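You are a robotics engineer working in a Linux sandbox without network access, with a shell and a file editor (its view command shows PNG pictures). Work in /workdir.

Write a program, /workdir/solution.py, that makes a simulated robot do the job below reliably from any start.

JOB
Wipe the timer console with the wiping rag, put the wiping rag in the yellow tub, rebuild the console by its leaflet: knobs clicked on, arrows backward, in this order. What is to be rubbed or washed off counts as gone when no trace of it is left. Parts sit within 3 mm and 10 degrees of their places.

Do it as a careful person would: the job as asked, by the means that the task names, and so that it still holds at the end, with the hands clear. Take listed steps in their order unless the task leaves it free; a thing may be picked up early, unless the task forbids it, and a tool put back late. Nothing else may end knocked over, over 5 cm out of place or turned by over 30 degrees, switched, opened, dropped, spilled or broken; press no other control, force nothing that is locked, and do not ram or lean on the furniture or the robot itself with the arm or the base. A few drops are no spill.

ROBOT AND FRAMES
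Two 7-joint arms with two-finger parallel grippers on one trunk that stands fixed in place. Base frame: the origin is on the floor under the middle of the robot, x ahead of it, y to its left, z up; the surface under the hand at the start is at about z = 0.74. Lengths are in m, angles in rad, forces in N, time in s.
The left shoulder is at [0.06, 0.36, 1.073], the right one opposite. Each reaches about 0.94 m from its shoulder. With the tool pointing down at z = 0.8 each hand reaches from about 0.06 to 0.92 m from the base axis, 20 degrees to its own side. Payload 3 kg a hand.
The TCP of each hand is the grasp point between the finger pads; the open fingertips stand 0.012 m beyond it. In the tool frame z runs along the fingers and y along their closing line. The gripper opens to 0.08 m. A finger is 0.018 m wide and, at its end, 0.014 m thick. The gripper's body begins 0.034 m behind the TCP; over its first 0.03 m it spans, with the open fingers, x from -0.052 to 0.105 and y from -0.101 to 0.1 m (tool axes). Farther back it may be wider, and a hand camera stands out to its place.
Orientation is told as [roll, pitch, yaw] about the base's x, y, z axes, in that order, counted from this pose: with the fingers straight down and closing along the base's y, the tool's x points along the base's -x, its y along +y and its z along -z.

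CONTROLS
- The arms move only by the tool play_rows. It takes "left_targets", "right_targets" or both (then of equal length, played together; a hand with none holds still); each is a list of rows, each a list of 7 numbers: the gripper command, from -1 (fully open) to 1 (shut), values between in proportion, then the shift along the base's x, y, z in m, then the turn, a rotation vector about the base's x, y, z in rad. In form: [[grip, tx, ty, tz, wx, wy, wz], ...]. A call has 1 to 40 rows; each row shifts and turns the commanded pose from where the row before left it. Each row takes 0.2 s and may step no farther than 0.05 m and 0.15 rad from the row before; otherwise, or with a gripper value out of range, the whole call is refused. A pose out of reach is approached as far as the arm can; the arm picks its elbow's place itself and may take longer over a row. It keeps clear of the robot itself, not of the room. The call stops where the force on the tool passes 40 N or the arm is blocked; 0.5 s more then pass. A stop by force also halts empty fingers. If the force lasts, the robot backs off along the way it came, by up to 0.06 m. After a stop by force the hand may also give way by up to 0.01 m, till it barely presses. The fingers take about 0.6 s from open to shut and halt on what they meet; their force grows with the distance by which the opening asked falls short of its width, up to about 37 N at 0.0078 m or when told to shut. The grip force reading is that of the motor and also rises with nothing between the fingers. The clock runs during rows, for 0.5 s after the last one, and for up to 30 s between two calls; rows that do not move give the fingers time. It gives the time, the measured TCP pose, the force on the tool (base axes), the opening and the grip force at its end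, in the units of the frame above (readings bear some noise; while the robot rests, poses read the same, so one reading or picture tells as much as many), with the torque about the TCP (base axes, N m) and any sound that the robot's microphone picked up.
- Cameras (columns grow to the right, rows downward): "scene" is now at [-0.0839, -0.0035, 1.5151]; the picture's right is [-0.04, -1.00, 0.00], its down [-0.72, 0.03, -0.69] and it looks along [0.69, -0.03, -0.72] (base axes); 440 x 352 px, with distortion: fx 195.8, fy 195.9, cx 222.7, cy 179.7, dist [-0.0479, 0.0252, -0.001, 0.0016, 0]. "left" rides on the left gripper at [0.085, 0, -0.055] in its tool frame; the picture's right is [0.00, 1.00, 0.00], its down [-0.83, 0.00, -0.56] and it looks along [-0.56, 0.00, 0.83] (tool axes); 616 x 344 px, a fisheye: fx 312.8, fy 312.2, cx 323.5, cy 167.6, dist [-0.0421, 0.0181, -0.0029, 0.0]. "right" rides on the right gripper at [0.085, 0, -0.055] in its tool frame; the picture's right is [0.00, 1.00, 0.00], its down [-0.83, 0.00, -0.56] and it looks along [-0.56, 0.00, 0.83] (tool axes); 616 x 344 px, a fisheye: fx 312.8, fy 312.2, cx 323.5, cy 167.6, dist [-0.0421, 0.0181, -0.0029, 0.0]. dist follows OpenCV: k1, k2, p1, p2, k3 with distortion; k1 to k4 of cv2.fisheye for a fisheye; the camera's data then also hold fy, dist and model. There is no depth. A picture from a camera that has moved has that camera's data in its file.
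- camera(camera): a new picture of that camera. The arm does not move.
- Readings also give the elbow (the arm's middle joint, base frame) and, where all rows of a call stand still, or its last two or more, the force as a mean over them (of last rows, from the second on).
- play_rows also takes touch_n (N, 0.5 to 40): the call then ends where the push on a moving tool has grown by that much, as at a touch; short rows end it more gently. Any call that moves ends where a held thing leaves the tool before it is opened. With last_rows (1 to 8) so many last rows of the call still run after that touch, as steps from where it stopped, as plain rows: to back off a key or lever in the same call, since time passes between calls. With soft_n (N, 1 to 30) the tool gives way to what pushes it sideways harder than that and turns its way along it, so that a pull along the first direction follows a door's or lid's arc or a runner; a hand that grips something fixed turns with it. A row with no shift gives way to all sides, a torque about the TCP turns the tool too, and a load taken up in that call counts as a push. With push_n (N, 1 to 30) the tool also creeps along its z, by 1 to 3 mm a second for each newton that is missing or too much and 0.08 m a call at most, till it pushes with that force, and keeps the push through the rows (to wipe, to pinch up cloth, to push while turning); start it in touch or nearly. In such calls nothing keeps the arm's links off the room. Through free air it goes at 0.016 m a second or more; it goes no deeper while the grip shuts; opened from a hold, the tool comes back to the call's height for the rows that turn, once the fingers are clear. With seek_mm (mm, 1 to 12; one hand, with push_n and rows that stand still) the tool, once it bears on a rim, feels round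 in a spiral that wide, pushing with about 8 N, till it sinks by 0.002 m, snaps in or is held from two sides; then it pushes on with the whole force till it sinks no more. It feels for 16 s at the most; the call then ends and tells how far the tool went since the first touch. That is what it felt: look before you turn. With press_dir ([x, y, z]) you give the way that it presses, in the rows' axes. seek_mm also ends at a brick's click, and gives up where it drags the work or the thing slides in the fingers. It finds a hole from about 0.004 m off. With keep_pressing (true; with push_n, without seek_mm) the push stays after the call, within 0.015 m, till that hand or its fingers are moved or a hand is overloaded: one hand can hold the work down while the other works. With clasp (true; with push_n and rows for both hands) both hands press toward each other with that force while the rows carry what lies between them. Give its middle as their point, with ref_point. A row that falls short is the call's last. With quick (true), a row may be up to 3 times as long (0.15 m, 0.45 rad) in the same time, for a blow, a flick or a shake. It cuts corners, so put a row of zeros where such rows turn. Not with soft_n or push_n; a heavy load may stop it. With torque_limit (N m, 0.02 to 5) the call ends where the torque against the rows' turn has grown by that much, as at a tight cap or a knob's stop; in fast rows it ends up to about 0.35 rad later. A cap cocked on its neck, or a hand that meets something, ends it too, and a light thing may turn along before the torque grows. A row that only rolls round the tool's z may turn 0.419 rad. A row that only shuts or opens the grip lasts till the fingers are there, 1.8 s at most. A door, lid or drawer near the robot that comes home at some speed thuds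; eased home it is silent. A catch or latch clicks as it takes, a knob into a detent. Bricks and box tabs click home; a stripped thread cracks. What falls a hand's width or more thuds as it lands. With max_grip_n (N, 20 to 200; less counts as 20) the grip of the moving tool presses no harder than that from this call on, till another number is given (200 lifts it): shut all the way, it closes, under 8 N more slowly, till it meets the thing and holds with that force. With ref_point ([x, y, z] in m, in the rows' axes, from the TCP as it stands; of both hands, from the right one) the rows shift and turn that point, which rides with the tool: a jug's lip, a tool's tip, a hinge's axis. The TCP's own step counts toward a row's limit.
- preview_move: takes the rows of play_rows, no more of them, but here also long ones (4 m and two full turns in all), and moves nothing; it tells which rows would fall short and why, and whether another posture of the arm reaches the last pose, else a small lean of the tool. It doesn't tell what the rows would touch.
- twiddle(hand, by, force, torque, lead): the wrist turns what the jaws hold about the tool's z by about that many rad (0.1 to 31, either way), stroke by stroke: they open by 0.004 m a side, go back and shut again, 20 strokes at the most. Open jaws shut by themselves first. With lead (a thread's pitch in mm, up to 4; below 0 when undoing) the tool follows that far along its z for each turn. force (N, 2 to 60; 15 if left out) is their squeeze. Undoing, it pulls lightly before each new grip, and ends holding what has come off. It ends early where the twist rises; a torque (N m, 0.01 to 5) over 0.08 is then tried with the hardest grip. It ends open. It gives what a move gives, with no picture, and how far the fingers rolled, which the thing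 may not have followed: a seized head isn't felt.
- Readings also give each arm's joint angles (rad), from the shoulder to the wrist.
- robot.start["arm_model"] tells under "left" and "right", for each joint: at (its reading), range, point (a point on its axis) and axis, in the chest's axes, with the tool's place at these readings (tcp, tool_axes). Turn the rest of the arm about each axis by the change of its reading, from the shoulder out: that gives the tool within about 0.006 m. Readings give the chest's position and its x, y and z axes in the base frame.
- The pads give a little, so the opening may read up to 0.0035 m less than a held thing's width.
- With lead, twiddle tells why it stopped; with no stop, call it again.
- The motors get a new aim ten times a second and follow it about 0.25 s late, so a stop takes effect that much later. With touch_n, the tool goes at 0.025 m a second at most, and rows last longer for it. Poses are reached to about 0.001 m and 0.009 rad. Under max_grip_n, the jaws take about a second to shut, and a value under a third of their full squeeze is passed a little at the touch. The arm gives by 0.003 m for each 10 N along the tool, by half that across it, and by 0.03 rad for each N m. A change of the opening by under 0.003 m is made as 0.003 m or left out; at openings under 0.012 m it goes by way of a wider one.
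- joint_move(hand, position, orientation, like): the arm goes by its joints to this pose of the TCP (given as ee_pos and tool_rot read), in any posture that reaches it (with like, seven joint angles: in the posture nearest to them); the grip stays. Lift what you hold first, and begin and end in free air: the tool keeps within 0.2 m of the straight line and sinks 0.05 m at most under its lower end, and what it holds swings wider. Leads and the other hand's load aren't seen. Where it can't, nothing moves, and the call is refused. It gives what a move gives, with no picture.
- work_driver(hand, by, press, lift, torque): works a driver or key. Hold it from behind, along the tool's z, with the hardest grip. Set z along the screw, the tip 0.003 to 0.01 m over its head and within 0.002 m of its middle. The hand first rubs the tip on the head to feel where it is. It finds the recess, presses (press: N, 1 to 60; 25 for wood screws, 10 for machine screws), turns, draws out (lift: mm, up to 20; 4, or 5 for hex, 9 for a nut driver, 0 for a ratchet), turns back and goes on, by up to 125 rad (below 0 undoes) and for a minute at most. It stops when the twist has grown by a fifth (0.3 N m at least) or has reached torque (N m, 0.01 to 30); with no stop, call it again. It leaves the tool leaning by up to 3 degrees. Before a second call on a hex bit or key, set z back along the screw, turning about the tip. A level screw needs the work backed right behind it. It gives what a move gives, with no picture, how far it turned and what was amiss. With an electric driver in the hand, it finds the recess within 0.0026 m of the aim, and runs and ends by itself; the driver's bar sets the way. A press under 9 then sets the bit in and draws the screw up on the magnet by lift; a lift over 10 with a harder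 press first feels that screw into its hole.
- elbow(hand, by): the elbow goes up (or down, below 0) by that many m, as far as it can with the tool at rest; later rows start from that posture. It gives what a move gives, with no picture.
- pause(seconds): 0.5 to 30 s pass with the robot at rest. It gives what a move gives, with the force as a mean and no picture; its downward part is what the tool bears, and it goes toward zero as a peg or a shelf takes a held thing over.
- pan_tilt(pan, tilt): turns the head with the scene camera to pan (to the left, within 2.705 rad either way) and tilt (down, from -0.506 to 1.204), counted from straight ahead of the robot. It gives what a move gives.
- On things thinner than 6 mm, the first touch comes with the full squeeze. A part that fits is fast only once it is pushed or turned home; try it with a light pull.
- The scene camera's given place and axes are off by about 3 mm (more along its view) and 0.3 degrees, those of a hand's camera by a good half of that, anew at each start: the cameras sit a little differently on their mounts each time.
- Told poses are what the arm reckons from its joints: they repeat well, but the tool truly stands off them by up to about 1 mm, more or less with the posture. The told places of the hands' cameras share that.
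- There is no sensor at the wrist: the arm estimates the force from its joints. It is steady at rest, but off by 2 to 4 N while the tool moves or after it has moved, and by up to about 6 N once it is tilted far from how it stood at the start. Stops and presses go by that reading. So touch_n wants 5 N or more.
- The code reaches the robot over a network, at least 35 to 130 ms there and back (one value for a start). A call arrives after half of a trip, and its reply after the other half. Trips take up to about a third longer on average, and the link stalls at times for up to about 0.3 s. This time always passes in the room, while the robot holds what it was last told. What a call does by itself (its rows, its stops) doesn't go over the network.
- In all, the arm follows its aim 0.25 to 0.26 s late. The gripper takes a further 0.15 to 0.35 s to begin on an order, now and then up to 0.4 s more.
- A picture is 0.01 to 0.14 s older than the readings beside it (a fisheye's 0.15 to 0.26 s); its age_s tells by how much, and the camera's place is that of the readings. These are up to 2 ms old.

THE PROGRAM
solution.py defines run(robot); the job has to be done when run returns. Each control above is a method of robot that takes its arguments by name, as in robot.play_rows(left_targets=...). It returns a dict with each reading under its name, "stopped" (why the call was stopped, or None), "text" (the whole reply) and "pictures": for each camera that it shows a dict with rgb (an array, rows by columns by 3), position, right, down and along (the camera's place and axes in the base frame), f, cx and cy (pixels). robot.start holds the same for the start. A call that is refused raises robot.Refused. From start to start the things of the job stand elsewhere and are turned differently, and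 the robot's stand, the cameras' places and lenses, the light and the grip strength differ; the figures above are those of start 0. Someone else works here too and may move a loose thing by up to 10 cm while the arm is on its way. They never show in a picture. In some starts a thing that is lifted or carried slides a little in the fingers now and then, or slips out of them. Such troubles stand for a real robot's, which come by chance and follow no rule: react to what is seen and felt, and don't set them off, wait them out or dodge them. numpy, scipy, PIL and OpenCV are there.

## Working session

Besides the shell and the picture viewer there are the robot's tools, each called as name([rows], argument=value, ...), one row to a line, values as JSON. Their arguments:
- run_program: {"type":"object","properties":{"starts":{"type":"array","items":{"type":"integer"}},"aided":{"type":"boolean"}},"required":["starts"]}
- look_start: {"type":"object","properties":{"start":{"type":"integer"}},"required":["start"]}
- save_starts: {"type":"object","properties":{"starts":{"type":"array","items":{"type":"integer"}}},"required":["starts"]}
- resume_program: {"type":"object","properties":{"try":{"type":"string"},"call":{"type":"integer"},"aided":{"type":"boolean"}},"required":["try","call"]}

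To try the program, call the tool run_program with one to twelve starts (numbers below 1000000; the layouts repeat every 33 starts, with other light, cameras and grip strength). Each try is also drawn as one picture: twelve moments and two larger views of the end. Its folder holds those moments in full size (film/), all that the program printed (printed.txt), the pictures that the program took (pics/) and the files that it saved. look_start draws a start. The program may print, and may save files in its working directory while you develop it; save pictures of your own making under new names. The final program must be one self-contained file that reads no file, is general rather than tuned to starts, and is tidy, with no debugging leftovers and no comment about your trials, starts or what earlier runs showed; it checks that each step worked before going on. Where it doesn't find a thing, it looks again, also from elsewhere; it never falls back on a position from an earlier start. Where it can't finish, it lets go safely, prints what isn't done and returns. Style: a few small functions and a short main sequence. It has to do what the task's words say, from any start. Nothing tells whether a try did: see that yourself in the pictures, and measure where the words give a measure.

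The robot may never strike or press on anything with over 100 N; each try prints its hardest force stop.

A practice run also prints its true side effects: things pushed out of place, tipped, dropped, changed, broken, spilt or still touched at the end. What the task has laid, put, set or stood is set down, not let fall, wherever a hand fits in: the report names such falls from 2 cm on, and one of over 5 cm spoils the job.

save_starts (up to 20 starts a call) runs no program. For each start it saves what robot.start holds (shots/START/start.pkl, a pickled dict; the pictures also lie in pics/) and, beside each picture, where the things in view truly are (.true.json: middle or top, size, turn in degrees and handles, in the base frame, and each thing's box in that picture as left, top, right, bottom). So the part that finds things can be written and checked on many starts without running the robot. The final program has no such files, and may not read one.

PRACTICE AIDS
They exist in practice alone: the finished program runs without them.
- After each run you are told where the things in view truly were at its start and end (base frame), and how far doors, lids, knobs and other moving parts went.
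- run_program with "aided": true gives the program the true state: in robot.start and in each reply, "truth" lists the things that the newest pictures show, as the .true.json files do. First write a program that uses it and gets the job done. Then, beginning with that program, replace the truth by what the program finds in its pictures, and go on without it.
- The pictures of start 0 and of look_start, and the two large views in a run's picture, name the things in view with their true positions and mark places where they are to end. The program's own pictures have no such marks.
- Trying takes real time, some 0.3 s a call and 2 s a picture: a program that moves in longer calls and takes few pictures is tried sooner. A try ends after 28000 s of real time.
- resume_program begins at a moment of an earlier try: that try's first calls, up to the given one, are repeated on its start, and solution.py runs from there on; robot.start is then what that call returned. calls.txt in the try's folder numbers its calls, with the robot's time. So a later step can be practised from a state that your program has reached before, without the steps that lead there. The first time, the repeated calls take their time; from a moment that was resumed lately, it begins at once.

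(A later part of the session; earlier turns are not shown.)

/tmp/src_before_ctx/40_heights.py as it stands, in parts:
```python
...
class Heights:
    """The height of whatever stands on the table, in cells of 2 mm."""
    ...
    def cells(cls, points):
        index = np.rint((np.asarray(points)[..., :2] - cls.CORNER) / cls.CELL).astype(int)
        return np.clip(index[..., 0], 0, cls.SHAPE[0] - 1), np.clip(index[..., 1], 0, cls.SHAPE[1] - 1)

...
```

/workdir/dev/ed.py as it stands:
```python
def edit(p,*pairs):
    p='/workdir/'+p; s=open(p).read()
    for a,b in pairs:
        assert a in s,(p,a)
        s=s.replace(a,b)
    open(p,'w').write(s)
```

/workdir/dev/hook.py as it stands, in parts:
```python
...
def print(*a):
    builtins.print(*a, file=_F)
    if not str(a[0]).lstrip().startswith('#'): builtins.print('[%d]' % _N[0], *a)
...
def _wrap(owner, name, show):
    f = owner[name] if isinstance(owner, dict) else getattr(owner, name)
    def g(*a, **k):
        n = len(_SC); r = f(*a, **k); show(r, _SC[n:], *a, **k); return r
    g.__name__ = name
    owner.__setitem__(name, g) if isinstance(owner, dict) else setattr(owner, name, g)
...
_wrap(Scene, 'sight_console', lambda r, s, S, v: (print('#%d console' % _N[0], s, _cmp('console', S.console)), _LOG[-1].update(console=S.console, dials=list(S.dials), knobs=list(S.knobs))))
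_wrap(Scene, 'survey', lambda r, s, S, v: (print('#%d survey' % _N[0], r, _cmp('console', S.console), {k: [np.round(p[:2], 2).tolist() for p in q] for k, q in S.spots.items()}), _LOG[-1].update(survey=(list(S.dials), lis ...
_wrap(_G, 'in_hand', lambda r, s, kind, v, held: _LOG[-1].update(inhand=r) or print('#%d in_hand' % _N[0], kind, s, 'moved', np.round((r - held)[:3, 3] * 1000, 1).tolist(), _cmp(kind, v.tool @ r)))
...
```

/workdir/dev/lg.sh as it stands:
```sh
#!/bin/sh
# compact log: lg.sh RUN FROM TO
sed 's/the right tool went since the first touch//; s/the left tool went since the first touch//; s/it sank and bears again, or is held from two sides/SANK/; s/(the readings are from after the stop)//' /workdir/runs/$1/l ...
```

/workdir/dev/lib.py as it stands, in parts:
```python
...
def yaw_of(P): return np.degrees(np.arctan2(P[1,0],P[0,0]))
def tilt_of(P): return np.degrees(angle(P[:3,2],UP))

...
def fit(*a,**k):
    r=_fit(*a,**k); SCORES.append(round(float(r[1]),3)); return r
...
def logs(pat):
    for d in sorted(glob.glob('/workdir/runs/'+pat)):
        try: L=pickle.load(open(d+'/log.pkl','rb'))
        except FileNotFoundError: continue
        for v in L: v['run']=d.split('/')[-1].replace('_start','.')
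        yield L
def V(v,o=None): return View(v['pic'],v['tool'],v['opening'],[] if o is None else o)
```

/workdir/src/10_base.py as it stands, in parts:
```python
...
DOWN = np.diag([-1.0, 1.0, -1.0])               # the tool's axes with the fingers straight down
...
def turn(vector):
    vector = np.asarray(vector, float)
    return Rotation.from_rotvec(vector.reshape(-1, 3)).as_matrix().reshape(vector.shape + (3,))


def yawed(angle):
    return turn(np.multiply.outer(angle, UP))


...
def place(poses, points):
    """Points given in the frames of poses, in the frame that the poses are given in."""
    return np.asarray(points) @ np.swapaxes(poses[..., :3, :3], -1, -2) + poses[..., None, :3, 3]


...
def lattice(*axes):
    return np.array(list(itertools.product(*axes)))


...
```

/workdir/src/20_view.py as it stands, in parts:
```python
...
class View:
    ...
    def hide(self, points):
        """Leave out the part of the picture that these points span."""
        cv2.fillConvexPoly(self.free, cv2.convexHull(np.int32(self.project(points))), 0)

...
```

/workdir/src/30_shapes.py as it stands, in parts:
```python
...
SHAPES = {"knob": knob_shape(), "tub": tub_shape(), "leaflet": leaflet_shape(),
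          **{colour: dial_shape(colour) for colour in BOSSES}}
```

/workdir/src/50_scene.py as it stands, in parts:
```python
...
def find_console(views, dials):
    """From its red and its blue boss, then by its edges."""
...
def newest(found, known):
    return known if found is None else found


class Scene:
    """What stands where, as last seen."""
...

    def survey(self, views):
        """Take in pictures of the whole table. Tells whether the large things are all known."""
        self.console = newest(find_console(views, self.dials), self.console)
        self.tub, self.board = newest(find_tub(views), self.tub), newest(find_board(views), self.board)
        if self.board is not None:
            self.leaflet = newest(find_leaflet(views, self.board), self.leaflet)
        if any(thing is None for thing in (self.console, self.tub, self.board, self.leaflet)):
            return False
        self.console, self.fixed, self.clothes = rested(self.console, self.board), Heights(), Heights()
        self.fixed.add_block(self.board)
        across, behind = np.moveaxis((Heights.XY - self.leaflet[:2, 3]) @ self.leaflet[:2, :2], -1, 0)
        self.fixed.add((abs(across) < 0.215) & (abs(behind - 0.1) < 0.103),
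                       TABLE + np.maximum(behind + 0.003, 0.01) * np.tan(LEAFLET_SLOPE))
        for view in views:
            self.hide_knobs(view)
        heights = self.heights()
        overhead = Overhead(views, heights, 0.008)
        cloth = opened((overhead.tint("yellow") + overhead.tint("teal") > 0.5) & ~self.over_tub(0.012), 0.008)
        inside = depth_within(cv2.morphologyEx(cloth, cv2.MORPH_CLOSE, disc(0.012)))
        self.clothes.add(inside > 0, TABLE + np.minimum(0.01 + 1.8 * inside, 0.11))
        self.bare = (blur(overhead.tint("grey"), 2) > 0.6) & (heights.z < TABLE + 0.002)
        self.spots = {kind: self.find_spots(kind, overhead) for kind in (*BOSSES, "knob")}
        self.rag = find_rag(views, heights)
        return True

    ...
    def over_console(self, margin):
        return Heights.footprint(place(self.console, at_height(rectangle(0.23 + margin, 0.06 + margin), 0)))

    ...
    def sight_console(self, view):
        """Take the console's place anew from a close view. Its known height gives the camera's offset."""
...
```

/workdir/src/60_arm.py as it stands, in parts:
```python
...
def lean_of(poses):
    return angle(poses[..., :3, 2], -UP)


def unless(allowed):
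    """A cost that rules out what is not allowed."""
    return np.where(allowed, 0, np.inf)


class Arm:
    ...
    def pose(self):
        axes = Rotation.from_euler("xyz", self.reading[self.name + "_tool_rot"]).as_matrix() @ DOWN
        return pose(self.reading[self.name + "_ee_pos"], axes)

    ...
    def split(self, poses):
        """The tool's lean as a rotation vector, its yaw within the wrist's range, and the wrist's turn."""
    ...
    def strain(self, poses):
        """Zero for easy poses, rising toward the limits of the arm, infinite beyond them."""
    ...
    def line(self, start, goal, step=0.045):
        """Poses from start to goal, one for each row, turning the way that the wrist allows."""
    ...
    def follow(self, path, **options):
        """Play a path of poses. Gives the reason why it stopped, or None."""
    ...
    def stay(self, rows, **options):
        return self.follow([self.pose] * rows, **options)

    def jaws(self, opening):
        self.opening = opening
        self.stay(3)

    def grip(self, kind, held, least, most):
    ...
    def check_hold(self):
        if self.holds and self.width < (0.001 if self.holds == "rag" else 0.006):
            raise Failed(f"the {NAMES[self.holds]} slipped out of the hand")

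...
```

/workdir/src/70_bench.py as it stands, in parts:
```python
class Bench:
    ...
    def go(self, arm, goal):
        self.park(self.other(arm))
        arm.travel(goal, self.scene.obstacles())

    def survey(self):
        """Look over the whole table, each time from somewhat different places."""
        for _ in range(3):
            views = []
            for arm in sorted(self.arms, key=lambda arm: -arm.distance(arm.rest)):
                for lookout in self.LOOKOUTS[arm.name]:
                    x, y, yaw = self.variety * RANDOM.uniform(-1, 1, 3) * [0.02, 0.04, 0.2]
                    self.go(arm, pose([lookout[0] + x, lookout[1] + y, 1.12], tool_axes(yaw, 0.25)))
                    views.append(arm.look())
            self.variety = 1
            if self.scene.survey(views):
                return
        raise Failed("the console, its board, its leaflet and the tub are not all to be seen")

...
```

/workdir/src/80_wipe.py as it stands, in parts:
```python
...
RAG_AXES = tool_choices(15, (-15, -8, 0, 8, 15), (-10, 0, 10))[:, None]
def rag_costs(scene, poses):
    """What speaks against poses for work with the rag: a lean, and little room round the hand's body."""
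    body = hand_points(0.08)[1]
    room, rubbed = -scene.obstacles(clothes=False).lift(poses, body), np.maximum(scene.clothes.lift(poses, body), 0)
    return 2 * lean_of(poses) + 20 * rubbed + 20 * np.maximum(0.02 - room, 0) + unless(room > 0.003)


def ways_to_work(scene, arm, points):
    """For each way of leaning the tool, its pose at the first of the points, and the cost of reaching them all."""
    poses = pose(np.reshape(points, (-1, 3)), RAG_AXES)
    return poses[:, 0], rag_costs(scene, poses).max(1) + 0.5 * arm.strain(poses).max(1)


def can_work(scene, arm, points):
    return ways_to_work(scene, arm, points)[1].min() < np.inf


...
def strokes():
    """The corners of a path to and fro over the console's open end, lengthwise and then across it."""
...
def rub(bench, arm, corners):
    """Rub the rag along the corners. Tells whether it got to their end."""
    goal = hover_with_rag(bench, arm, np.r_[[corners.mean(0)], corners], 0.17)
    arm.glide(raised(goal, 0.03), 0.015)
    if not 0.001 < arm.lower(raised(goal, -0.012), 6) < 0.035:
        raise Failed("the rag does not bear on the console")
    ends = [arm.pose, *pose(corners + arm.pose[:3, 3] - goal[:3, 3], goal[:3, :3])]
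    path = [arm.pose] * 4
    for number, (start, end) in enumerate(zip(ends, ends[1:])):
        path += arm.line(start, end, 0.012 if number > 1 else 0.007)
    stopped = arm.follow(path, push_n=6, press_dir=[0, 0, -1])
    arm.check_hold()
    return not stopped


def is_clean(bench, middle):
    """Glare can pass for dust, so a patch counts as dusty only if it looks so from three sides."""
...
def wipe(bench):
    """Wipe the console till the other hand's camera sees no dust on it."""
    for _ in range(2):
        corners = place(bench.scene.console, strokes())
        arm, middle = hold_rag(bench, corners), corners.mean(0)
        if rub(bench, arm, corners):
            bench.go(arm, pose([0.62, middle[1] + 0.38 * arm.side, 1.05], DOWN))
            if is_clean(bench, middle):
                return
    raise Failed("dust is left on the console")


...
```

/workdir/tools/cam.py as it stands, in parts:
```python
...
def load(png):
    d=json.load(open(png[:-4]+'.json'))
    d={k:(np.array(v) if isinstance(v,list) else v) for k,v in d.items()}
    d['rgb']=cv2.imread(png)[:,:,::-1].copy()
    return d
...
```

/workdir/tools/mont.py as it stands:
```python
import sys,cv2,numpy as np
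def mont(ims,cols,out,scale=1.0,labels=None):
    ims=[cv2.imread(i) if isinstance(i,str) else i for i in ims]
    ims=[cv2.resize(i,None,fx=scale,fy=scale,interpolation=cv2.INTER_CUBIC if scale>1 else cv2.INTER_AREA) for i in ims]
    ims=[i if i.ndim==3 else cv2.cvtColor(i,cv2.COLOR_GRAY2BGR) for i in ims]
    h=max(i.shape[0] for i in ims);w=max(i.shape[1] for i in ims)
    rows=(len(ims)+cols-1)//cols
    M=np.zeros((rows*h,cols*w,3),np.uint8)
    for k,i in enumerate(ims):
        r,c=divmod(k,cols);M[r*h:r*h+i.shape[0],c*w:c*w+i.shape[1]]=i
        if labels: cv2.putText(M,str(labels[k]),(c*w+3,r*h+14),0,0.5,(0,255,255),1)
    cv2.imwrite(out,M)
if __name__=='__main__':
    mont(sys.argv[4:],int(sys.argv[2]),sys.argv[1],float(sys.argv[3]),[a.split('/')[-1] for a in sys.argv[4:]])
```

resume_program(try="runs/029_start186", call=25, aided=true)

```text
start 186: the program ran to its end; ended at 99 s after 54 calls; force stops 0; side effects: console is still touched; wiping rag is still touched; picture: runs/030_start186/film.png
truly, at the start (base frame, m): wiping rag middle [0.62, 0.522, 0.756], its own corners [[0.69, 0.497, 0.742], [0.693, 0.575, 0.755], [0.551, 0.544, 0.741], [0.644, 0.532, 0.76]], 23% lying open; timer console middle [0.497, -0.083, 0.784], turned 124.0 degrees; rag tub top [0.589, 0.325, 0.744], turned -74.0 degrees; blue dial middle [0.78, 0.057, 0.755], turned 11.0 degrees; green dial middle [0.782, 0.203, 0.753], turned -144.0 degrees; red dial middle [0.726, -0.143, 0.756], turned -173.0 degrees; timer knob middle [0.752, -0.057, 0.763], turned 54.0 degrees; timer knob middle [0.74, -0.275, 0.763], turned -10.0 degrees; timer knob middle [0.79, -0.33, 0.757], turned -48.0 degrees; yellow tub middle [0.589, 0.325, 0.767],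 turned -74.0 degrees; console parts board middle [0.645, -0.1, 0.753], turned -90.0 degrees; teal t-shirt middle [0.739, -0.508, 0.769], its own corners (two of the hem, then the upper outer ends) [[0.794, -0.492, 0.741], [0.781, -0.555, 0.741], [0.747, -0.608, 0.742], [0.694, -0.492, 0.741]], the middle of its top edge [0.744, -0.562, 0.767], 21% lying open; yellow t-shirt middle [0.826, 0.356, 0.775], its own corners (two of the hem, then the upper outer ends) [[0.921, 0.37, 0.742], [0.835, 0.39, 0.742], [0.749, 0.423, 0.741], [0.865, 0.269, 0.741]], the middle of its top edge [0.74, 0.306, 0.749], 22% lying open
truly, at the end (base frame, m): wiping rag middle [0.587, -0.121, 0.802], its own corners [[0.607, -0.16, 0.792], [0.643, -0.136, 0.774], [0.587, -0.134, 0.765], [0.587, -0.123, 0.806]], 12% lying open; timer console middle [0.377, -0.027, 0.779], turned 138.0 degrees; rag tub top [0.589, 0.325, 0.744], turned -74.0 degrees; blue dial middle [0.78, 0.057, 0.755], turned 11.0 degrees; green dial middle [0.782, 0.203, 0.753], turned -144.0 degrees; red dial middle [0.726, -0.143, 0.756], turned -173.0 degrees; timer knob middle [0.752, -0.057, 0.763], turned 54.0 degrees; timer knob middle [0.74, -0.275, 0.763], turned -10.0 degrees; timer knob middle [0.79, -0.33, 0.757], turned -48.0 degrees; console parts board middle [0.645, -0.1, 0.753], turned -90.0 degrees; console leaflet middle [0.934, -0.12, 0.873], turned -91.0 degrees; teal t-shirt middle [0.739, -0.508, 0.769], its own corners (two of the hem, then the upper outer ends) [[0.794, -0.492, 0.741], [0.781, -0.555, 0.741], [0.747, -0.608, 0.742], [0.694, -0.492, 0.741]], the middle of its top edge [0.744, -0.562, 0.767], 21% lying open
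[1] start [0.5798, -0.2093, 0.8105] yaw -90 pitch -15 roll 10 ([0.499, -0.083, 0.785], 124.0, 0)
[4] 0 [-0.211 -0.041  0.007] [-2.7, 0.5, 4.8] ([0.5, -0.084, 0.785], 124.0, 0) 
[6] 1 [-0.091 -0.042  0.012] [3.2, -4.1, 7.2] ([0.446, -0.012, 0.785], 127.0, 0) 
[8] 2 [-0.087 -0.027  0.013] [0.5, 2.8, 8.4] ([0.446, -0.006, 0.785], 121.0, 0) 
[10] 3 [-0.211 -0.023  0.008] [-2.1, 0.0, 4.8] ([0.488, -0.057, 0.785], 118.0, 0) 
[12] 4 [-0.212 -0.009  0.009] [-0.4, 2.5, 5.4] ([0.485, -0.061, 0.785], 116.0, 0) 
[14] 5 [-0.089 -0.008  0.015] [-0.7, -3.3, 5.7] ([0.412, 0.036, 0.78], 118.0, 3) 
[16] 6 [-0.088  0.006  0.015] [0.6, 0.7, 5.1] ([0.41, 0.036, 0.78], 118.0, 3) 
[18] 7 [-0.211  0.008  0.01 ] [-2.5, 2.9, 3.0] ([0.464, -0.069, 0.785], 120.0, 0) 
[20] 8 [-0.213  0.024  0.011] [-0.2, 0.8, 6.3] ([0.476, -0.066, 0.785], 114.0, 0) 
[22] 9 [-0.091  0.023  0.016] [-0.9, -2.2, 6.5] ([0.412, 0.021, 0.78], 115.0, 3) 
[24] 10 [-0.088  0.038  0.017] [1.4, 1.2, 6.8] ([0.412, 0.021, 0.78], 115.0, 3) 
[26] 11 [-0.21   0.04   0.012] [-2.4, 7.0, 4.1] ([0.457, -0.071, 0.784], 119.0, 1) 
[28] 12 [-0.21   0.045  0.013] [-1.4, 4.6, 5.2] ([0.458, -0.072, 0.784], 118.0, 1) 
[30] 13 [-0.21  -0.044  0.007] [0.0, -1.0, 3.9] ([0.472, -0.066, 0.785], 136.0, 0) 
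[32] 14 [-0.191 -0.046  0.008] [1.8, -3.0, 6.4] ([0.462, -0.05, 0.785], 136.0, 0) 
[34] 15 [-0.189  0.044  0.015] [-0.3, 2.8, 9.9] ([0.44, -0.058, 0.781], 120.0, 3) 
[36] 16 [-0.172  0.045  0.015] [1.7, -4.1, 5.2] ([0.429, -0.046, 0.781], 120.0, 3) 
[38] 17 [-0.169 -0.047  0.011] [-1.5, -0.2, 3.1] ([0.434, -0.051, 0.783], 143.0, 1) 
[40] 18 [-0.154 -0.045  0.012] [0.4, -2.5, 5.7] ([0.422, -0.043, 0.782], 144.0, 2) 
[42] 19 [-0.151  0.043  0.015] [0.9, -0.4, 5.5] ([0.391, -0.046, 0.779], 128.0, 3) 
[44] 20 [-0.133  0.045  0.016] [1.4, -2.1, 6.0] ([0.38, -0.033, 0.779], 128.0, 3) 
[46] 21 [-0.133 -0.044  0.013] [-1.9, -3.5, 6.6] ([0.406, -0.03, 0.78], 145.0, 3) 
[48] 22 [-0.114 -0.047  0.013] [0.8, -1.9, 5.6] ([0.395, -0.019, 0.779], 147.0, 3) 
[50] 23 [-0.115  0.042  0.016] [2.8, 0.4, 4.5] ([0.36, -0.03, 0.778], 133.0, 3) 
[52] 24 [-0.095  0.046  0.017] [-0.8, -2.8, 7.0] ([0.36, -0.029, 0.778], 133.0, 3) 
[54] 25 [-0.094 -0.044  0.014] [-3.9, -2.4, 5.3] ([0.377, -0.027, 0.779], 138.0, 3) 
[54] calls 54 pictures 0 lowest elbow 1.1189 cpu 1
```

```bash
cd /workdir/dev && cat > b11.py <<'EOF'
from lib import *
import os
SC={}
class R: start={}
for L in logs('0[12][0-9]_*'):
    lay=int(L[0]['run'].split('.')[1])%33 if L else None
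    if lay is None or lay in SC or len(L)<6 or 'survey' not in L[4]: continue
    S=Scene()
    if S.survey([V(v) for v in L[:5]]): SC[lay]=S
pickle.dump({k:{a:(b.z if isinstance(b,Heights) else b) for a,b in vars(S).items()} for k,S in SC.items()},open('layouts.pkl','wb'))
for lay,S in sorted(SC.items()):
    c=place(S.console,strokes()); o=[]
    for n in ('left','right'):
        P,cost=ways_to_work(S,Arm(R,n),np.r_[[c.mean(0)],c]); ok=np.isfinite(cost); lean=np.degrees(lean_of(P))
        o.append('%s min %s best %s cost0 %.2f'%(n[0],'%2.0f'%lean[ok].min() if ok.any() else '--','%2.0f'%lean[cost.argmin()] if ok.any() else '--',cost[lean<1].min()))
    print(lay,np.round(S.console[:2,3],2),'%.0f'%yaw_of(S.console),*o,sep=' | ')
EOF
python3 b11.py
```

```text
0 | [ 0.59 -0.3 ] | -90 | l min  8 best 10 cost0 inf | r min  0 best  0 cost0 0.00
1 | [ 0.59 -0.2 ] | -90 | l min  0 best  0 cost0 0.00 | r min  0 best  0 cost0 0.00
2 | [ 0.64 -0.25] | -90 | l min  8 best 10 cost0 inf | r min  0 best  0 cost0 0.00
3 | [ 0.64 -0.15] | -90 | l min  0 best  0 cost0 0.00 | r min  0 best  0 cost0 0.00
4 | [ 0.59 -0.3 ] | -90 | l min  8 best  8 cost0 inf | r min  0 best  0 cost0 0.00
5 | [ 0.59 -0.2 ] | -90 | l min  0 best  0 cost0 0.00 | r min  0 best  0 cost0 0.00
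6 | [ 0.59 -0.2 ] | -90 | l min  0 best  0 cost0 0.00 | r min  0 best  0 cost0 0.00
7 | [ 0.64 -0.15] | -90 | l min  0 best  0 cost0 0.00 | r min  0 best  0 cost0 0.00
8 | [ 0.59 -0.2 ] | -90 | l min  0 best  0 cost0 0.00 | r min  0 best  0 cost0 0.00
9 | [ 0.64 -0.15] | -90 | l min  0 best  0 cost0 0.00 | r min  0 best  0 cost0 0.00
10 | [ 0.69 -0.25] | -90 | l min 18 best 18 cost0 inf | r min  0 best  0 cost0 0.00
11 | [ 0.59 -0.25] | -90 | l min  0 best  0 cost0 0.03 | r min  0 best  0 cost0 0.00
12 | [ 0.59 -0.3 ] | -90 | l min  8 best  8 cost0 inf | r min  0 best  0 cost0 0.00
13 | [ 0.59 -0.3 ] | -90 | l min  8 best  8 cost0 inf | r min  0 best  0 cost0 0.00
14 | [ 0.64 -0.25] | -90 | l min  8 best 10 cost0 inf | r min  0 best  0 cost0 0.00
15 | [ 0.59 -0.3 ] | -90 | l min  8 best  8 cost0 inf | r min  0 best  0 cost0 0.00
16 | [ 0.64 -0.25] | -90 | l min  8 best 10 cost0 inf | r min  0 best  0 cost0 0.00
17 | [ 0.52 -0.19] | 114 | l min -- best -- cost0 inf | r min  0 best  0 cost0 0.00
18 | [ 0.59 -0.3 ] | -90 | l min  8 best  8 cost0 inf | r min  0 best  0 cost0 0.00
19 | [ 0.59 -0.1 ] | -90 | l min  0 best  0 cost0 0.00 | r min  0 best  0 cost0 0.00
20 | [ 0.59 -0.2 ] | -90 | l min  0 best  0 cost0 0.00 | r min  0 best  0 cost0 0.00
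21 | [ 0.49 -0.08] | 124 | l min 13 best 15 cost0 inf | r min  0 best  0 cost0 0.00
22 | [ 0.64 -0.2 ] | -90 | l min  0 best  0 cost0 0.09 | r min  0 best  0 cost0 0.00
23 | [ 0.64 -0.2 ] | -90 | l min  0 best  0 cost0 0.08 | r min  0 best  0 cost0 0.00
24 | [ 0.59 -0.2 ] | -90 | l min  0 best  0 cost0 0.00 | r min  0 best  0 cost0 0.00
25 | [ 0.69 -0.3 ] | -90 | l min -- best -- cost0 inf | r min  0 best  0 cost0 0.00
26 | [ 0.64 -0.2 ] | -90 | l min  0 best  0 cost0 0.06 | r min  0 best  0 cost0 0.00
27 | [ 0.69 -0.2 ] | -90 | l min  8 best 13 cost0 inf | r min  0 best  0 cost0 0.00
29 | [ 0.64 -0.2 ] | -90 | l min  0 best  0 cost0 0.09 | r min  0 best  0 cost0 0.00
30 | [ 0.64 -0.25] | -90 | l min  8 best 10 cost0 inf | r min  0 best  0 cost0 0.00
31 | [ 0.69 -0.25] | -90 | l min 15 best 18 cost0 inf | r min  0 best  0 cost0 0.00
32 | [ 0.59 -0.2 ] | -90 | l min  0 best  0 cost0 0.00 | r min  0 best  0 cost0 0.00
```

```bash
cd /workdir; dev/lg.sh 029_start192 184 196 170; dev/lg.sh 029_start192 208 226 170 | grep '#'; echo; dev/lg.sh 029_start166 158 196 170| grep '#'; echo;  dev/lg.sh 029_start175 160 172 230| grep '#'; echo; dev/lg.sh 029_start182 144 158 170| grep '#'
```

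```text
#186 locate knob [-0.04, 0.176] [0.776, -0.185, 0.763] yaw 162 tilt 0 | err [0.3, -1.5, -0.0] yaw -1 truetilt 0
#189 locate knob [0.117, 0.117] [0.774, -0.185, 0.763] yaw 164 tilt 0 | err [-1.7, -2.0, -0.0] yaw 1 truetilt 0
 #194 t340 r {'touch_n': 8} [0.7747, -0.1836, 0.7735] F [-2.1, 0.6, -3.4] w 0.0461 
 #195 t341 r {} [0.7753, -0.1838, 0.7755] F [-1.0, 0.7, 0.4] w 0.031 the force on the tool passed its limit at 40 N 
#195 GRIP right knob [0.7753, -0.1838, 0.7755] yaw -16 pitch 10 roll -10 w 0.031 slant 10
#195 aim blue None
mount: the knob slipped out of the hand
mount: the knob slipped out of the hand
Done.
calls 281 pictures 58 lowest elbow 1.051 cpu 38
#211 tub [0.227, 0.065, 0.192, 0.227, 0.2] [0.685 0.211]
#211 survey True [0.689, -0.202, 0.792] yaw -90 tilt 0 | err [-0.6, -1.6, 0.0] yaw -0 truetilt 0 {'red': [[0.7, -0.33]], 'green': [[0.69, -0.24]], 'blue': [[0.7, -0.16]],
#215 locate knob [0.175] [0.776, -0.189, 0.763] yaw 159 tilt 0 | err [1.4, -0.6, -0.0] yaw -0 truetilt 0
#218 locate knob [0.14, 0.14] [0.777, -0.188, 0.763] yaw 157 tilt 0 | err [2.3, 0.2, -0.0] yaw -2 truetilt 0
 #223 t384 r {'touch_n': 8} [0.7779, -0.1863, 0.7729] F [-1.6, 1.3, -0.9] w 0.0457 
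 #224 t386 r {} [0.7783, -0.1865, 0.7746] F [-1.5, -2.2, 0.1] w 0.031 the force on the tool passed its limit at 40 N 
#224 GRIP right knob [0.7783, -0.1865, 0.7746] yaw 157 pitch -10 roll 10 w 0.031 slant -10
#224 aim blue None

#160 locate knob [0.182, 0.182] [0.773, -0.371, 0.763] yaw 171 tilt 0 | err [-0.5, 1.6, -0.0] yaw 0 truetilt 0
 #165 t307 r {'touch_n': 8} [0.772, -0.3702, 0.7718] F [1.1, -2.0, 0.7] w 0.0441 
#166 GRIP right knob [0.7724, -0.3701, 0.7733] yaw 81 pitch 0 roll -10 w 0.0113 slant 0
#168 console [0.343] [0.588, -0.2, 0.792] yaw -90 tilt 0 | err [-2.2, 0.5, 0.0] yaw 0 truetilt 0
#168 in_hand knob [0.059, 0.063] moved [9.8, -0.5, 1.2] [0.605, -0.239, 0.869] yaw -90 tilt 1 | err [8.3, 0.8, 6.4] yaw 0 truetilt 2
#170 console [0.351] [0.588, -0.2, 0.792] yaw -90 tilt 0 | err [-2.3, 0.2, 0.0] yaw 0 truetilt 0
#170 in_hand knob [0.07, 0.07] moved [0.2, 0.1, 0.1] [0.594, -0.24, 0.872] yaw -90 tilt 3 | err [8.0, 0.9, 5.9] yaw 0 truetilt 3
#170 aim green [0.5847, -0.2402, 0.823] yaw -180 pitch -4 roll -0
 #172 t317 r {'touch_n': 7} [0.5844, -0.2399, 0.84] F [0.2, -1.3, 1.0] w 0.011 TOUCH
 #173 t320 r {'push_n': 9} [0.5843, -0.2398, 0.8399] F [-2.6, -2.3, 8.2] w 0.011 
 #174 t336 r {'push_n': 9, 'seek_mm': 4} [0.5841, -0.2393, 0.8375] F [1.0, -3.4, 8.8] w 0.011  : [-0.0005, 0.0006, -0.0024]
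#177 console [0.328] [0.587, -0.201, 0.792] yaw -90 tilt 0 | err [-2.2, 0.2, 0.0] yaw 0 truetilt 0
#177 in_hand knob [0.054, 0.054] moved [-0.1, -0.0, -1.1] [0.594, -0.24, 0.873] yaw -90 tilt 0 | err [7.0, 1.0, 6.0] yaw 0 truetilt 1
#177 aim green [0.5838, -0.2413, 0.8218] yaw -180 pitch -4 roll -0
 #179 t343 r {'touch_n': 7} [0.5842, -0.2413, 0.8376] F [2.4, -0.2, 1.5] w 0.011 TOUCH
 #180 t345 r {'push_n': 9} [0.5844, -0.2413, 0.8375] F [0.1, -0.8, 8.8] w 0.011 
 #181 t362 r {'push_n': 9, 'seek_mm': 4} [0.585, -0.2401, 0.8372] F [-0.3, -0.2, 9.3] w 0.011  : [0.0006, 0.0011, -0.0003]
#184 console [0.35] [0.587, -0.2, 0.792] yaw -90 tilt 0 | err [-3.3, 1.2, 0.0] yaw 0 truetilt 0
#184 in_hand knob [0.054, 0.054] moved [-0.0, 0.3, -0.5] [0.593, -0.241, 0.872] yaw -89 tilt 0 | err [6.8, 0.8, 6.4] yaw 1 truetilt 1
#184 aim green [0.5836, -0.24, 0.8214] yaw -180 pitch -4 roll -0
 #186 t368 r {'touch_n': 7} [0.5841, -0.2401, 0.8372] F [0.6, -0.1, -0.5] w 0.011 TOUCH
 #187 t370 r {'push_n': 9} [0.5844, -0.24, 0.8371] F [-0.9, -0.8, 8.6] w 0.011 
 #188 t387 r {'push_n': 9, 'seek_mm': 4} [0.5847, -0.2392, 0.8369] F [-1.1, -0.2, 7.3] w 0.011  : [0.0004, 0.0008, -0.0002]
 #193 t394 r {'touch_n': 6} [0.3892, -0.1001, 0.7661] F [2.0, 0.4, 0.1] w 0.011 TOUCH
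#196 SET DOWN [0.3884, -0.0998, 0.8157] yaw 180 pitch -5 roll -0 tilt 2

#161 locate blue [0.228] [0.861, -0.107, 0.756] yaw -88 tilt 0 | err [0.2, 2.8, 0.5] yaw -0 truetilt 0
#164 locate blue [0.217, 0.217] [0.86, -0.107, 0.756] yaw -88 tilt 0 | err [-0.7, 3.1, 0.5] yaw -0 truetilt 0
 #168 t356 r {'touch_n': 8} [0.8601, -0.107, 0.7677] F [-1.4, 0.9, 0.7] w 0.0755 
#169 GRIP right blue [0.8601, -0.1071, 0.7679] yaw -170 pitch 20 roll 0 w 0.0525 slant 20
#169 aim blue None
 #171 t360 r {} [0.8066, -0.1082, 0.8238] F [-1.1, 1.8, -0.4] w 0.0282 the held thing left the tool

#146 console [0.323] [0.52, -0.185, 0.792] yaw 114 tilt 0 | err [0.3, 0.8, 0.0] yaw -0 truetilt 0
#146 seated blue blue True [0.323, 0.167] [0.533, -0.229, 0.796] yaw 114 tilt 0 | err [-1.0, 1.2, 0.5] yaw -0 truetilt 0
#149 locate knob [0.157] [0.712, -0.238, 0.763] yaw -15 tilt 0 | err [11.3, -14.7, -0.0] yaw -0 truetilt 0
#152 locate knob [-0.023, 0.138] [0.702, -0.222, 0.763] yaw -16 tilt 0 | err [1.2, 1.1, -0.0] yaw -1 truetilt 0
#155 locate knob [0.155, 0.155] [0.702, -0.221, 0.763] yaw -16 tilt 0 | err [1.2, 1.8, -0.0] yaw -1 truetilt 0
```

```bash
cd /workdir && python3 - <<'EOF'
import sys; sys.path.insert(0,'dev')
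from ed import edit
edit('src/80_wipe.py',
('''    """For each way of leaning the tool, its pose at the first of the points, and the cost of reaching them all."""
    poses = pose(np.reshape(points, (-1, 3)), RAG_AXES)
    return poses[:, 0], rag_costs(scene, poses).max(1) + 0.5 * arm.strain(poses).max(1)
''','''    """For each way of leaning the tool, its pose at the first of the points, and the cost of reaching them all.

    On the console it may lean only a little, lest a finger's corner reach past the cloth and drag the console.
    """
    poses = pose(np.reshape(points, (-1, 3)), RAG_AXES)
    is_safe = (lean_of(poses) < 0.18) | ~scene.over_console(0)[Heights.cells(poses[..., :3, 3])]
    return poses[:, 0], rag_costs(scene, poses).max(1) + (0.5 * arm.strain(poses) + unless(is_safe)).max(1)
'''),
('''    """Rub the rag along the corners. Tells whether it got to their end."""''','''    """Rub the rag along the corners. Tells whether it got to their end without catching or sinking over an edge."""'''),
('''    ends = [arm.pose, *pose(corners + arm.pose[:3, 3] - goal[:3, 3], goal[:3, :3])]
    path = [arm.pose] * 4
    for number, (start, end) in enumerate(zip(ends, ends[1:])):
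        path += arm.line(start, end, 0.012 if number > 1 else 0.007)
    stopped = arm.follow(path, push_n=6, press_dir=[0, 0, -1])
    arm.check_hold()
    return not stopped
''','''    press = {"push_n": 6, "press_dir": [0, 0, -1]}
    arm.stay(4, **press)
    for number, corner in enumerate(pose(corners + arm.pose[:3, 3] - goal[:3, 3], goal[:3, :3])):
        stopped = arm.follow(arm.line(arm.pose, corner, 0.012 if number > 1 else 0.007), **press)
        arm.check_hold()
        if stopped or arm.pose[2, 3] < corner[2, 3] - 0.012:
            return False
    return True
'''),
('''        if rub(bench, arm, corners):
            bench.go(arm, pose([0.62, middle[1] + 0.38 * arm.side, 1.05], DOWN))
            if is_clean(bench, middle):
                return
''','''        is_rubbed = rub(bench, arm, corners)
        bench.go(arm, pose([0.62, middle[1] + 0.38 * arm.side, 1.05], DOWN))
        if is_clean(bench, middle) and is_rubbed:
            return
'''))
edit('src/60_arm.py',
('''        self.opening = opening
        self.stay(3)
''','''        """Set the opening. A stop by force halts the fingers too, so they are then told again."""
        self.opening = opening
        for _ in range(3):
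            if not self.stay(3):
                return
'''))
edit('src/50_scene.py',
('''    def survey(self, views):
        """Take in pictures of the whole table. Tells whether the large things are all known."""
        self.console = newest(find_console(views, self.dials), self.console)
        self.tub, self.board''','''    def survey(self, views, is_last):
        """Take in pictures of the whole table. Tells whether the large things are all known.

        Only the last of a series may do without the console, which the rag can hide.
        """
        console = find_console(views, self.dials)
        self.console = newest(console, self.console)
        self.tub, self.board'''),
("for thing in (self.console, self.tub, self.board, self.leaflet)):","for thing in (self.console if is_last else console, self.tub, self.board, self.leaflet)):"))
edit('src/70_bench.py',
('''        """Look over the whole table, each time from somewhat different places."""
        for _ in range(3):
''','''        """Look over the whole table, each time from somewhat different places, and again from nearer if need be."""
        for nearer in (0, 0.08, 0.04):
'''),
("pose([lookout[0] + x, lookout[1] + y, 1.12]","pose([lookout[0] + x - nearer, lookout[1] + y, 1.12]"),
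("self.scene.survey(views):","self.scene.survey(views, is_last=nearer == 0.04):"))
edit('src/70_bench.py',("for nearer in (0, 0.08, 0.04):","for number, nearer in enumerate((0, 0.08, 0.04)):"),("is_last=nearer == 0.04","is_last=number == 2"))
edit('dev/hook.py',("_wrap(Scene, 'survey', lambda r, s, S, v:","_wrap(Scene, 'survey', lambda r, s, S, v, is_last=None:"))
EOF
cd dev; python3 show.py 029_start166 160 168 170 177
```

```text
(no output)
```

View /workdir/v/p.png

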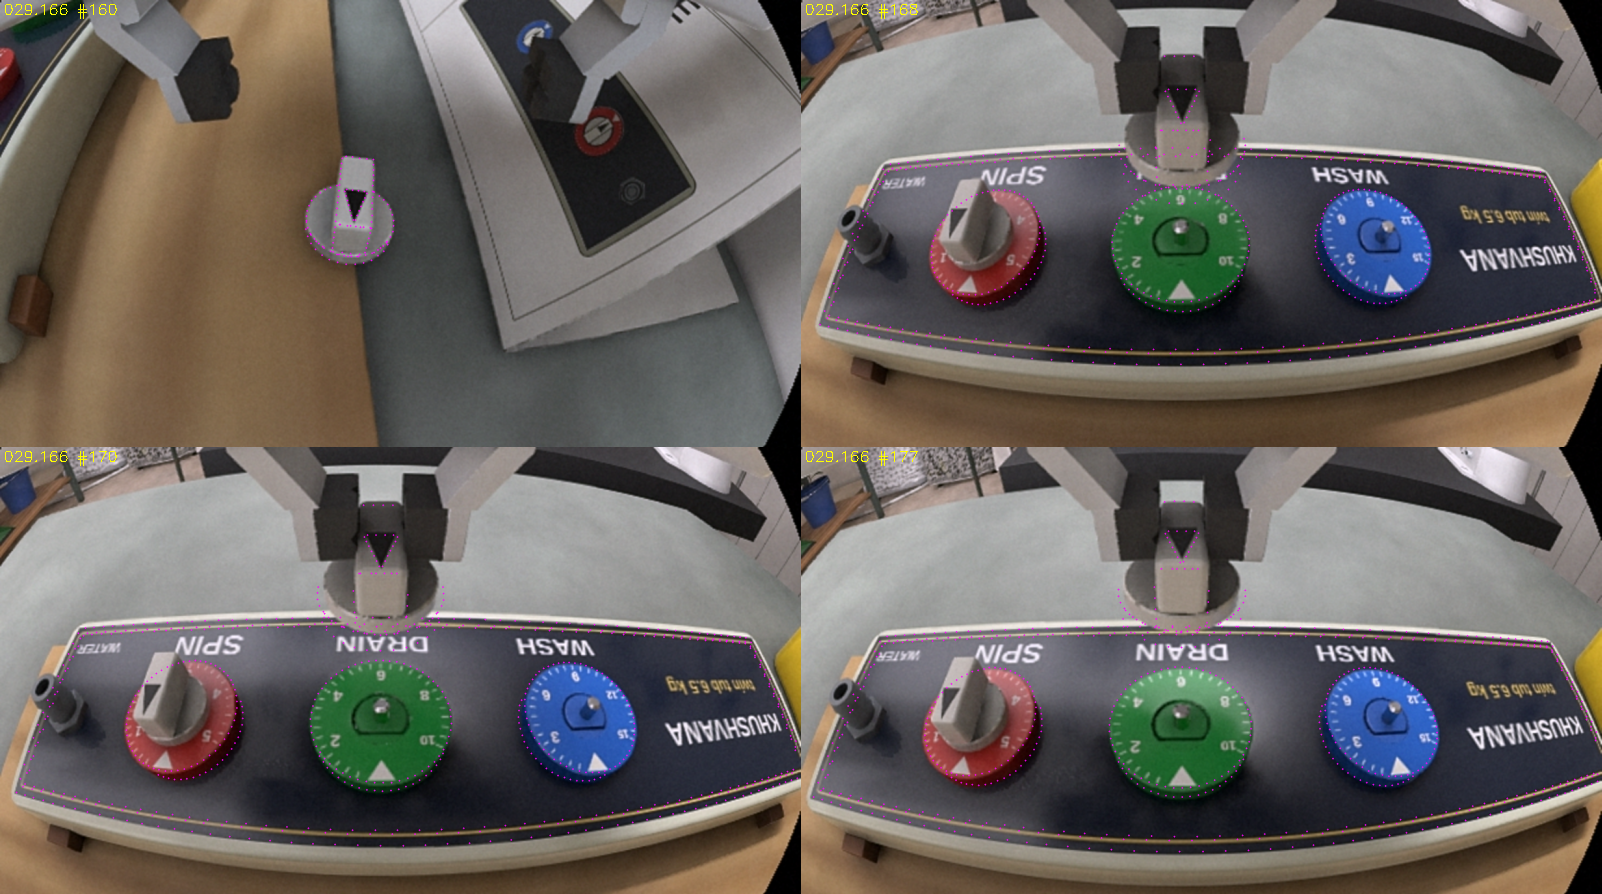

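```bash
cd /workdir/dev && cat > mk_aim.py <<'EOF'
# cases for the in-hand fit: view with the corrected eye, prior, and the true pose as this camera would see it
from lib import *
np.set_printoptions(suppress=True,linewidth=170)
C=[]
for L in list(logs('01[67]_*'))+list(logs('02[369]_*'))+list(logs('03[1-9]_*')):
    O={'left':[],'right':[]}; last=None
    for v in L:
        if 'console' in v and 'inhand' not in v and len(O[v['hand']])<2:
            S=Scene(); S.dials=v['dials']; S.console=v['console'].copy(); S.sight_console(V(v,O[v['hand']]))
        if 'inhand' not in v or not v['truth']: last=None; continue
        k=v['holds']; ts=[t for t in v['truth'] if t['name']==('timer knob' if k=='knob' else k+' dial') and 'centre' in t]
        c=[t for t in v['truth'] if t['name']=='timer console']
        if not ts or not c: continue
        w=V(v,O[v['hand']]); S=Scene(); S.dials=v['dials']; S.console=v['console'].copy(); S.sight_console(w)
        t=min(ts,key=lambda t:np.linalg.norm(t['centre']-w.tool[:3,3]))
        if np.linalg.norm(t['centre']-w.tool[:3,3])>0.03 or abs(v['held'][1,0])<0.7 and k=='knob': continue
        ce=np.r_[S.console[:2,3]-c[0]['centre'][:2],0]
        first=last is None; last=v
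        if first: prior=v['held']
        C.append(dict(run=v['run'],n=v['n'],kind=k,v={a:v[a] for a in('pic','tool','opening')},eye=w.eye,held=prior,true=t['centre']+ce,yaw=t['yaw'],tilt=t['tilt'],first=first))
        d=(np.linalg.inv(w.tool)@[*t['centre'],1])[:3]-prior[:3,3]
        if np.linalg.norm(d)>0.0035: print(v['run'],v['n'],k,first,np.round(d*1000,1),t['tilt'])
pickle.dump(C,open('aim.pkl','wb')); print(len(C))
EOF
python3 mk_aim.py
```

```text
016.87 172 knob False [-2.6 -0.  -2.5] 3
017.100 109 blue True [4.8 0.4 0.5] 0
017.100 345 knob True [ 2.3 -0.1  4. ] 3
017.100 367 knob True [2.7 0.2 4.1] 2
017.100 369 knob False [ 2.6 -0.   3.5] 2
017.100 376 knob False [4.1 0.1 2.2] 6
017.100 383 knob False [ 3.4 -0.1  2.7] 2
017.102 152 knob True [-3.6 -0.5 -0.6] 0
017.102 212 knob True [-5.2  0.1  1.3] 0
017.102 214 knob False [-5.3  0.3  0.7] 3
017.102 216 knob False [-5.   0.3  1.2] 3
017.106 172 blue True [-3.9 -0.5 -0.2] 0
017.107 296 knob True [-2.7  0.2  3.6] 2
017.107 335 knob True [-3.7  0.   0.8] 1
017.109 130 red True [-5.3  0.2  0.2] 0
017.109 171 green True [-3.6 -0.   0.7] 0
017.109 211 blue True [-4.7  0.4 -0.1] 0
017.109 230 knob True [-5.2  0.4  0.2] 0
017.109 251 knob True [-4.3  0.1 -0.4] 0
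017.109 261 knob False [-4.   0.1 -0.7] 5
023.106 138 knob True [-1.8 -0.1  3.8] 2
023.107 170 knob True [-6.8  1.2 -0.2] 1
023.107 240 knob False [-3.  -0.3  3.3] 2
023.110 183 knob True [-1.3 -0.4  4.2] 1
026.114 215 knob True [-3.3 -1.4  7.6] 0
026.121 116 blue True [-0.3  0.9  5.8] 1
026.123 137 knob True [-3.4 -0.8 -1.2] 2
026.125 232 knob True [ 0.2 -0.1  5.5] 0
026.125 234 knob False [0.7 0.6 5.5] 3
026.129 161 knob True [1.4 0.3 3.5] 2
026.129 182 knob True [1.3 0.2 4.1] 1
026.130 196 green True [-3.9  0.5  0.8] 1
026.130 221 blue False [-3.5  0.4 -0.1] 2
026.130 336 knob True [-3.4  0.6  1.9] 1
029.166 79 red True [-0.4 -0.5  4.8] 0
029.166 146 knob False [-0.7 -1.   3.8] 0
029.166 168 knob True [1.5 0.2 7.6] 2
029.166 170 knob False [2.  0.4 7.4] 3
029.166 177 knob False [3.2 0.5 6.6] 1
029.166 184 knob False [3.5 0.6 6.5] 1
029.182 117 green True [-3.6 -0.1  1. ] 4
029.182 119 green False [-3.7  0.6  0.3] 0
029.182 162 knob True [1.  0.1 4.4] 2
029.184 94 green True [3.6 0.1 0.4] 0
029.184 181 knob True [-3.  -0.3  1.8] 1
029.192 152 knob True [-0.5  0.2  8.1] 1
029.196 153 knob True [0.7 0.3 4.1] 0
286
```

```bash
cd /workdir/dev && cat > b12.py <<'EOF'
from lib import *
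import copy
np.set_printoptions(suppress=True,linewidth=170)
C=[c for c in pickle.load(open('aim.pkl','rb')) if (c['kind']=='knob')==(sys.argv[1]=='knob')]
def both(shape,weight):
    s=copy.copy(shape); disc=np.abs(np.hypot(*s.points[:,:2].T)-0.016)<0.0005; disc&=s.points[:,2]<-0.005
    if weight<0: disc=np.abs(s.weights-1)<0.01; weight=-weight
    s.layers=np.r_[s.layers,s.layers[disc]]; s.points=np.r_[s.points,s.points[disc]]; s.normals=np.r_[s.normals,s.normals[disc]]
    s.inward=np.r_[s.inward,-s.inward[disc]]; s.weights=np.r_[s.weights,weight*s.weights[disc]]
    vis=shape.visible; n=len(shape.points)
    def visible(view,poses):
        w=vis(view,poses); return np.concatenate([w,weight*w[:,disc]],1)
    s.visible=visible; return s
def run_case(c,w,shape,aniso):
    kind,view,held=c['kind'],w,c['held']
    expected, is_dial = view.tool @ held, kind != "knob"
    def unlikely(trials):
        turned = np.arccos(np.minimum(abs((np.linalg.inv(expected) @ trials)[..., [0, 2], [0, 2]]), 1)).sum(-1)
        d=(trials - expected)[..., :3, 3] @ view.tool[:3, [0, 2]]; shifted = np.linalg.norm(d, axis=-1)
        if aniso:
            beyond=np.linalg.norm(d-np.clip(d,(-0.004,-0.002),(0.004,0.008)),axis=-1)
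            return 0.03 * turned + (0.5 if is_dial else 2) * np.minimum(shifted, 0.004) + aniso*beyond
        return 0.03 * turned + (0.5 if is_dial else 2) * np.minimum(shifted, 0.004) + 2 * np.maximum(shifted - 0.006, 0)
    tilts = (-0.16, 0, 0.16)
    slips = lattice((-0.004, 0, 0.004), [0], (-0.003, 0, 0.003, 0.006), tilts if is_dial else [0], tilts, [0])
    spins = yawed(np.array((-0.12, 0, 0.12) if is_dial else (0, np.pi)))
    seeds = view.tool @ pose(held[:3, 3] + slips[:, :3], turn(slips[:, 3:]) @ held[:3, :3] @ spins[:, None])
    stages = ((7, 16, 4), (4, 6, 5), (2.5, 3, 6), (2, 1, 12))
    return max((fit(shape, view, starts, 0.002, (0.04 * is_dial, 0.04, 0.04 * is_dial), stages[first:], unlikely, view.tool[:3, :3]) for starts, first in ((seeds, 0), (expected, 1))), key=lambda result: result[1])
VAR=eval(sys.argv[2]); E={k:[] for k in VAR}
for c in C:
    w=V(c['v']); w.eye=c['eye']
    for k in VAR:
        sh=SHAPES[c['kind']]; sh=both(sh,k[0]) if k[0] else sh
        f,s=run_case(c,w,sh,k[1]); E[k].append([*((f[:3,3]-c['true'])@w.tool[:3,:3]*1000),(yaw_of(f)-c['yaw']+180)%360-180,tilt_of(f)-c['tilt'],s*100])
for k,e in E.items():
    e=np.array(e); r=np.hypot(e[:,0],e[:,1]); print(k,len(e),'mean',np.round(e.mean(0),1),'sd',np.round(e.std(0),1),'xy',np.round(np.percentile(r,[50,90,97,100]),1),[(C[i]['run'],C[i]['n'],int(r[i])) for i in np.where((r>3.2)|(abs(e[:,3])>20))[0]])
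EOF
(python3 b12.py knob '[(0,0),(0,5),(0.7,0)]' > /tmp/a.txt &  python3 b12.py knob '[(0.7,5),(-0.7,5),(0,10)]' > /tmp/b.txt; wait); cat /tmp/a.txt /tmp/b.txt
```

```text
(0, 0) 143 mean [ 0.4  0.2 -0.4  0.1  0.5  8.1] sd [1.2 0.7 1.2 0.3 1.3 1.1] xy [ 0.9  1.8  2.7 10.9] [('023.107', 170, 3), ('029.166', 168, 10)]
(0, 5) 143 mean [ 0.4  0.2 -0.3  0.1  0.6  8.1] sd [1.2 0.7 0.9 0.3 1.6 1.1] xy [0.9 1.9 3.1 6.5] [('016.87', 170, 6), ('016.99', 146, 4), ('023.107', 170, 3), ('029.166', 168, 5)]
(0.7, 0) 143 mean [ 0.3  0.2 -0.3  0.1  0.3  9. ] sd [0.9 0.7 1.1 0.3 1.2 1. ] xy [0.9 1.8 2.3 5.9] [('016.87', 170, 5)]
(0.7, 5) 143 mean [ 0.2  0.2 -0.3  0.1  0.4  9. ] sd [1.  0.7 1.  0.3 1.3 1. ] xy [0.9 1.8 2.6 4.7] [('016.99', 146, 4)]
(-0.7, 5) 143 mean [ 0.1  0.2 -0.   0.1  0.7  9.2] sd [0.9 0.7 0.9 0.3 1.2 1. ] xy [0.9 1.7 2.3 3.7] [('016.99', 146, 3)]
(0, 10) 143 mean [ 0.3  0.2 -0.3  0.1  0.5  8.1] sd [1.2 0.7 0.9 0.3 1.4 1.1] xy [0.9 1.9 3.1 6.1] [('016.87', 170, 6), ('016.99', 146, 4), ('023.107', 170, 3), ('029.166', 168, 4)]
```

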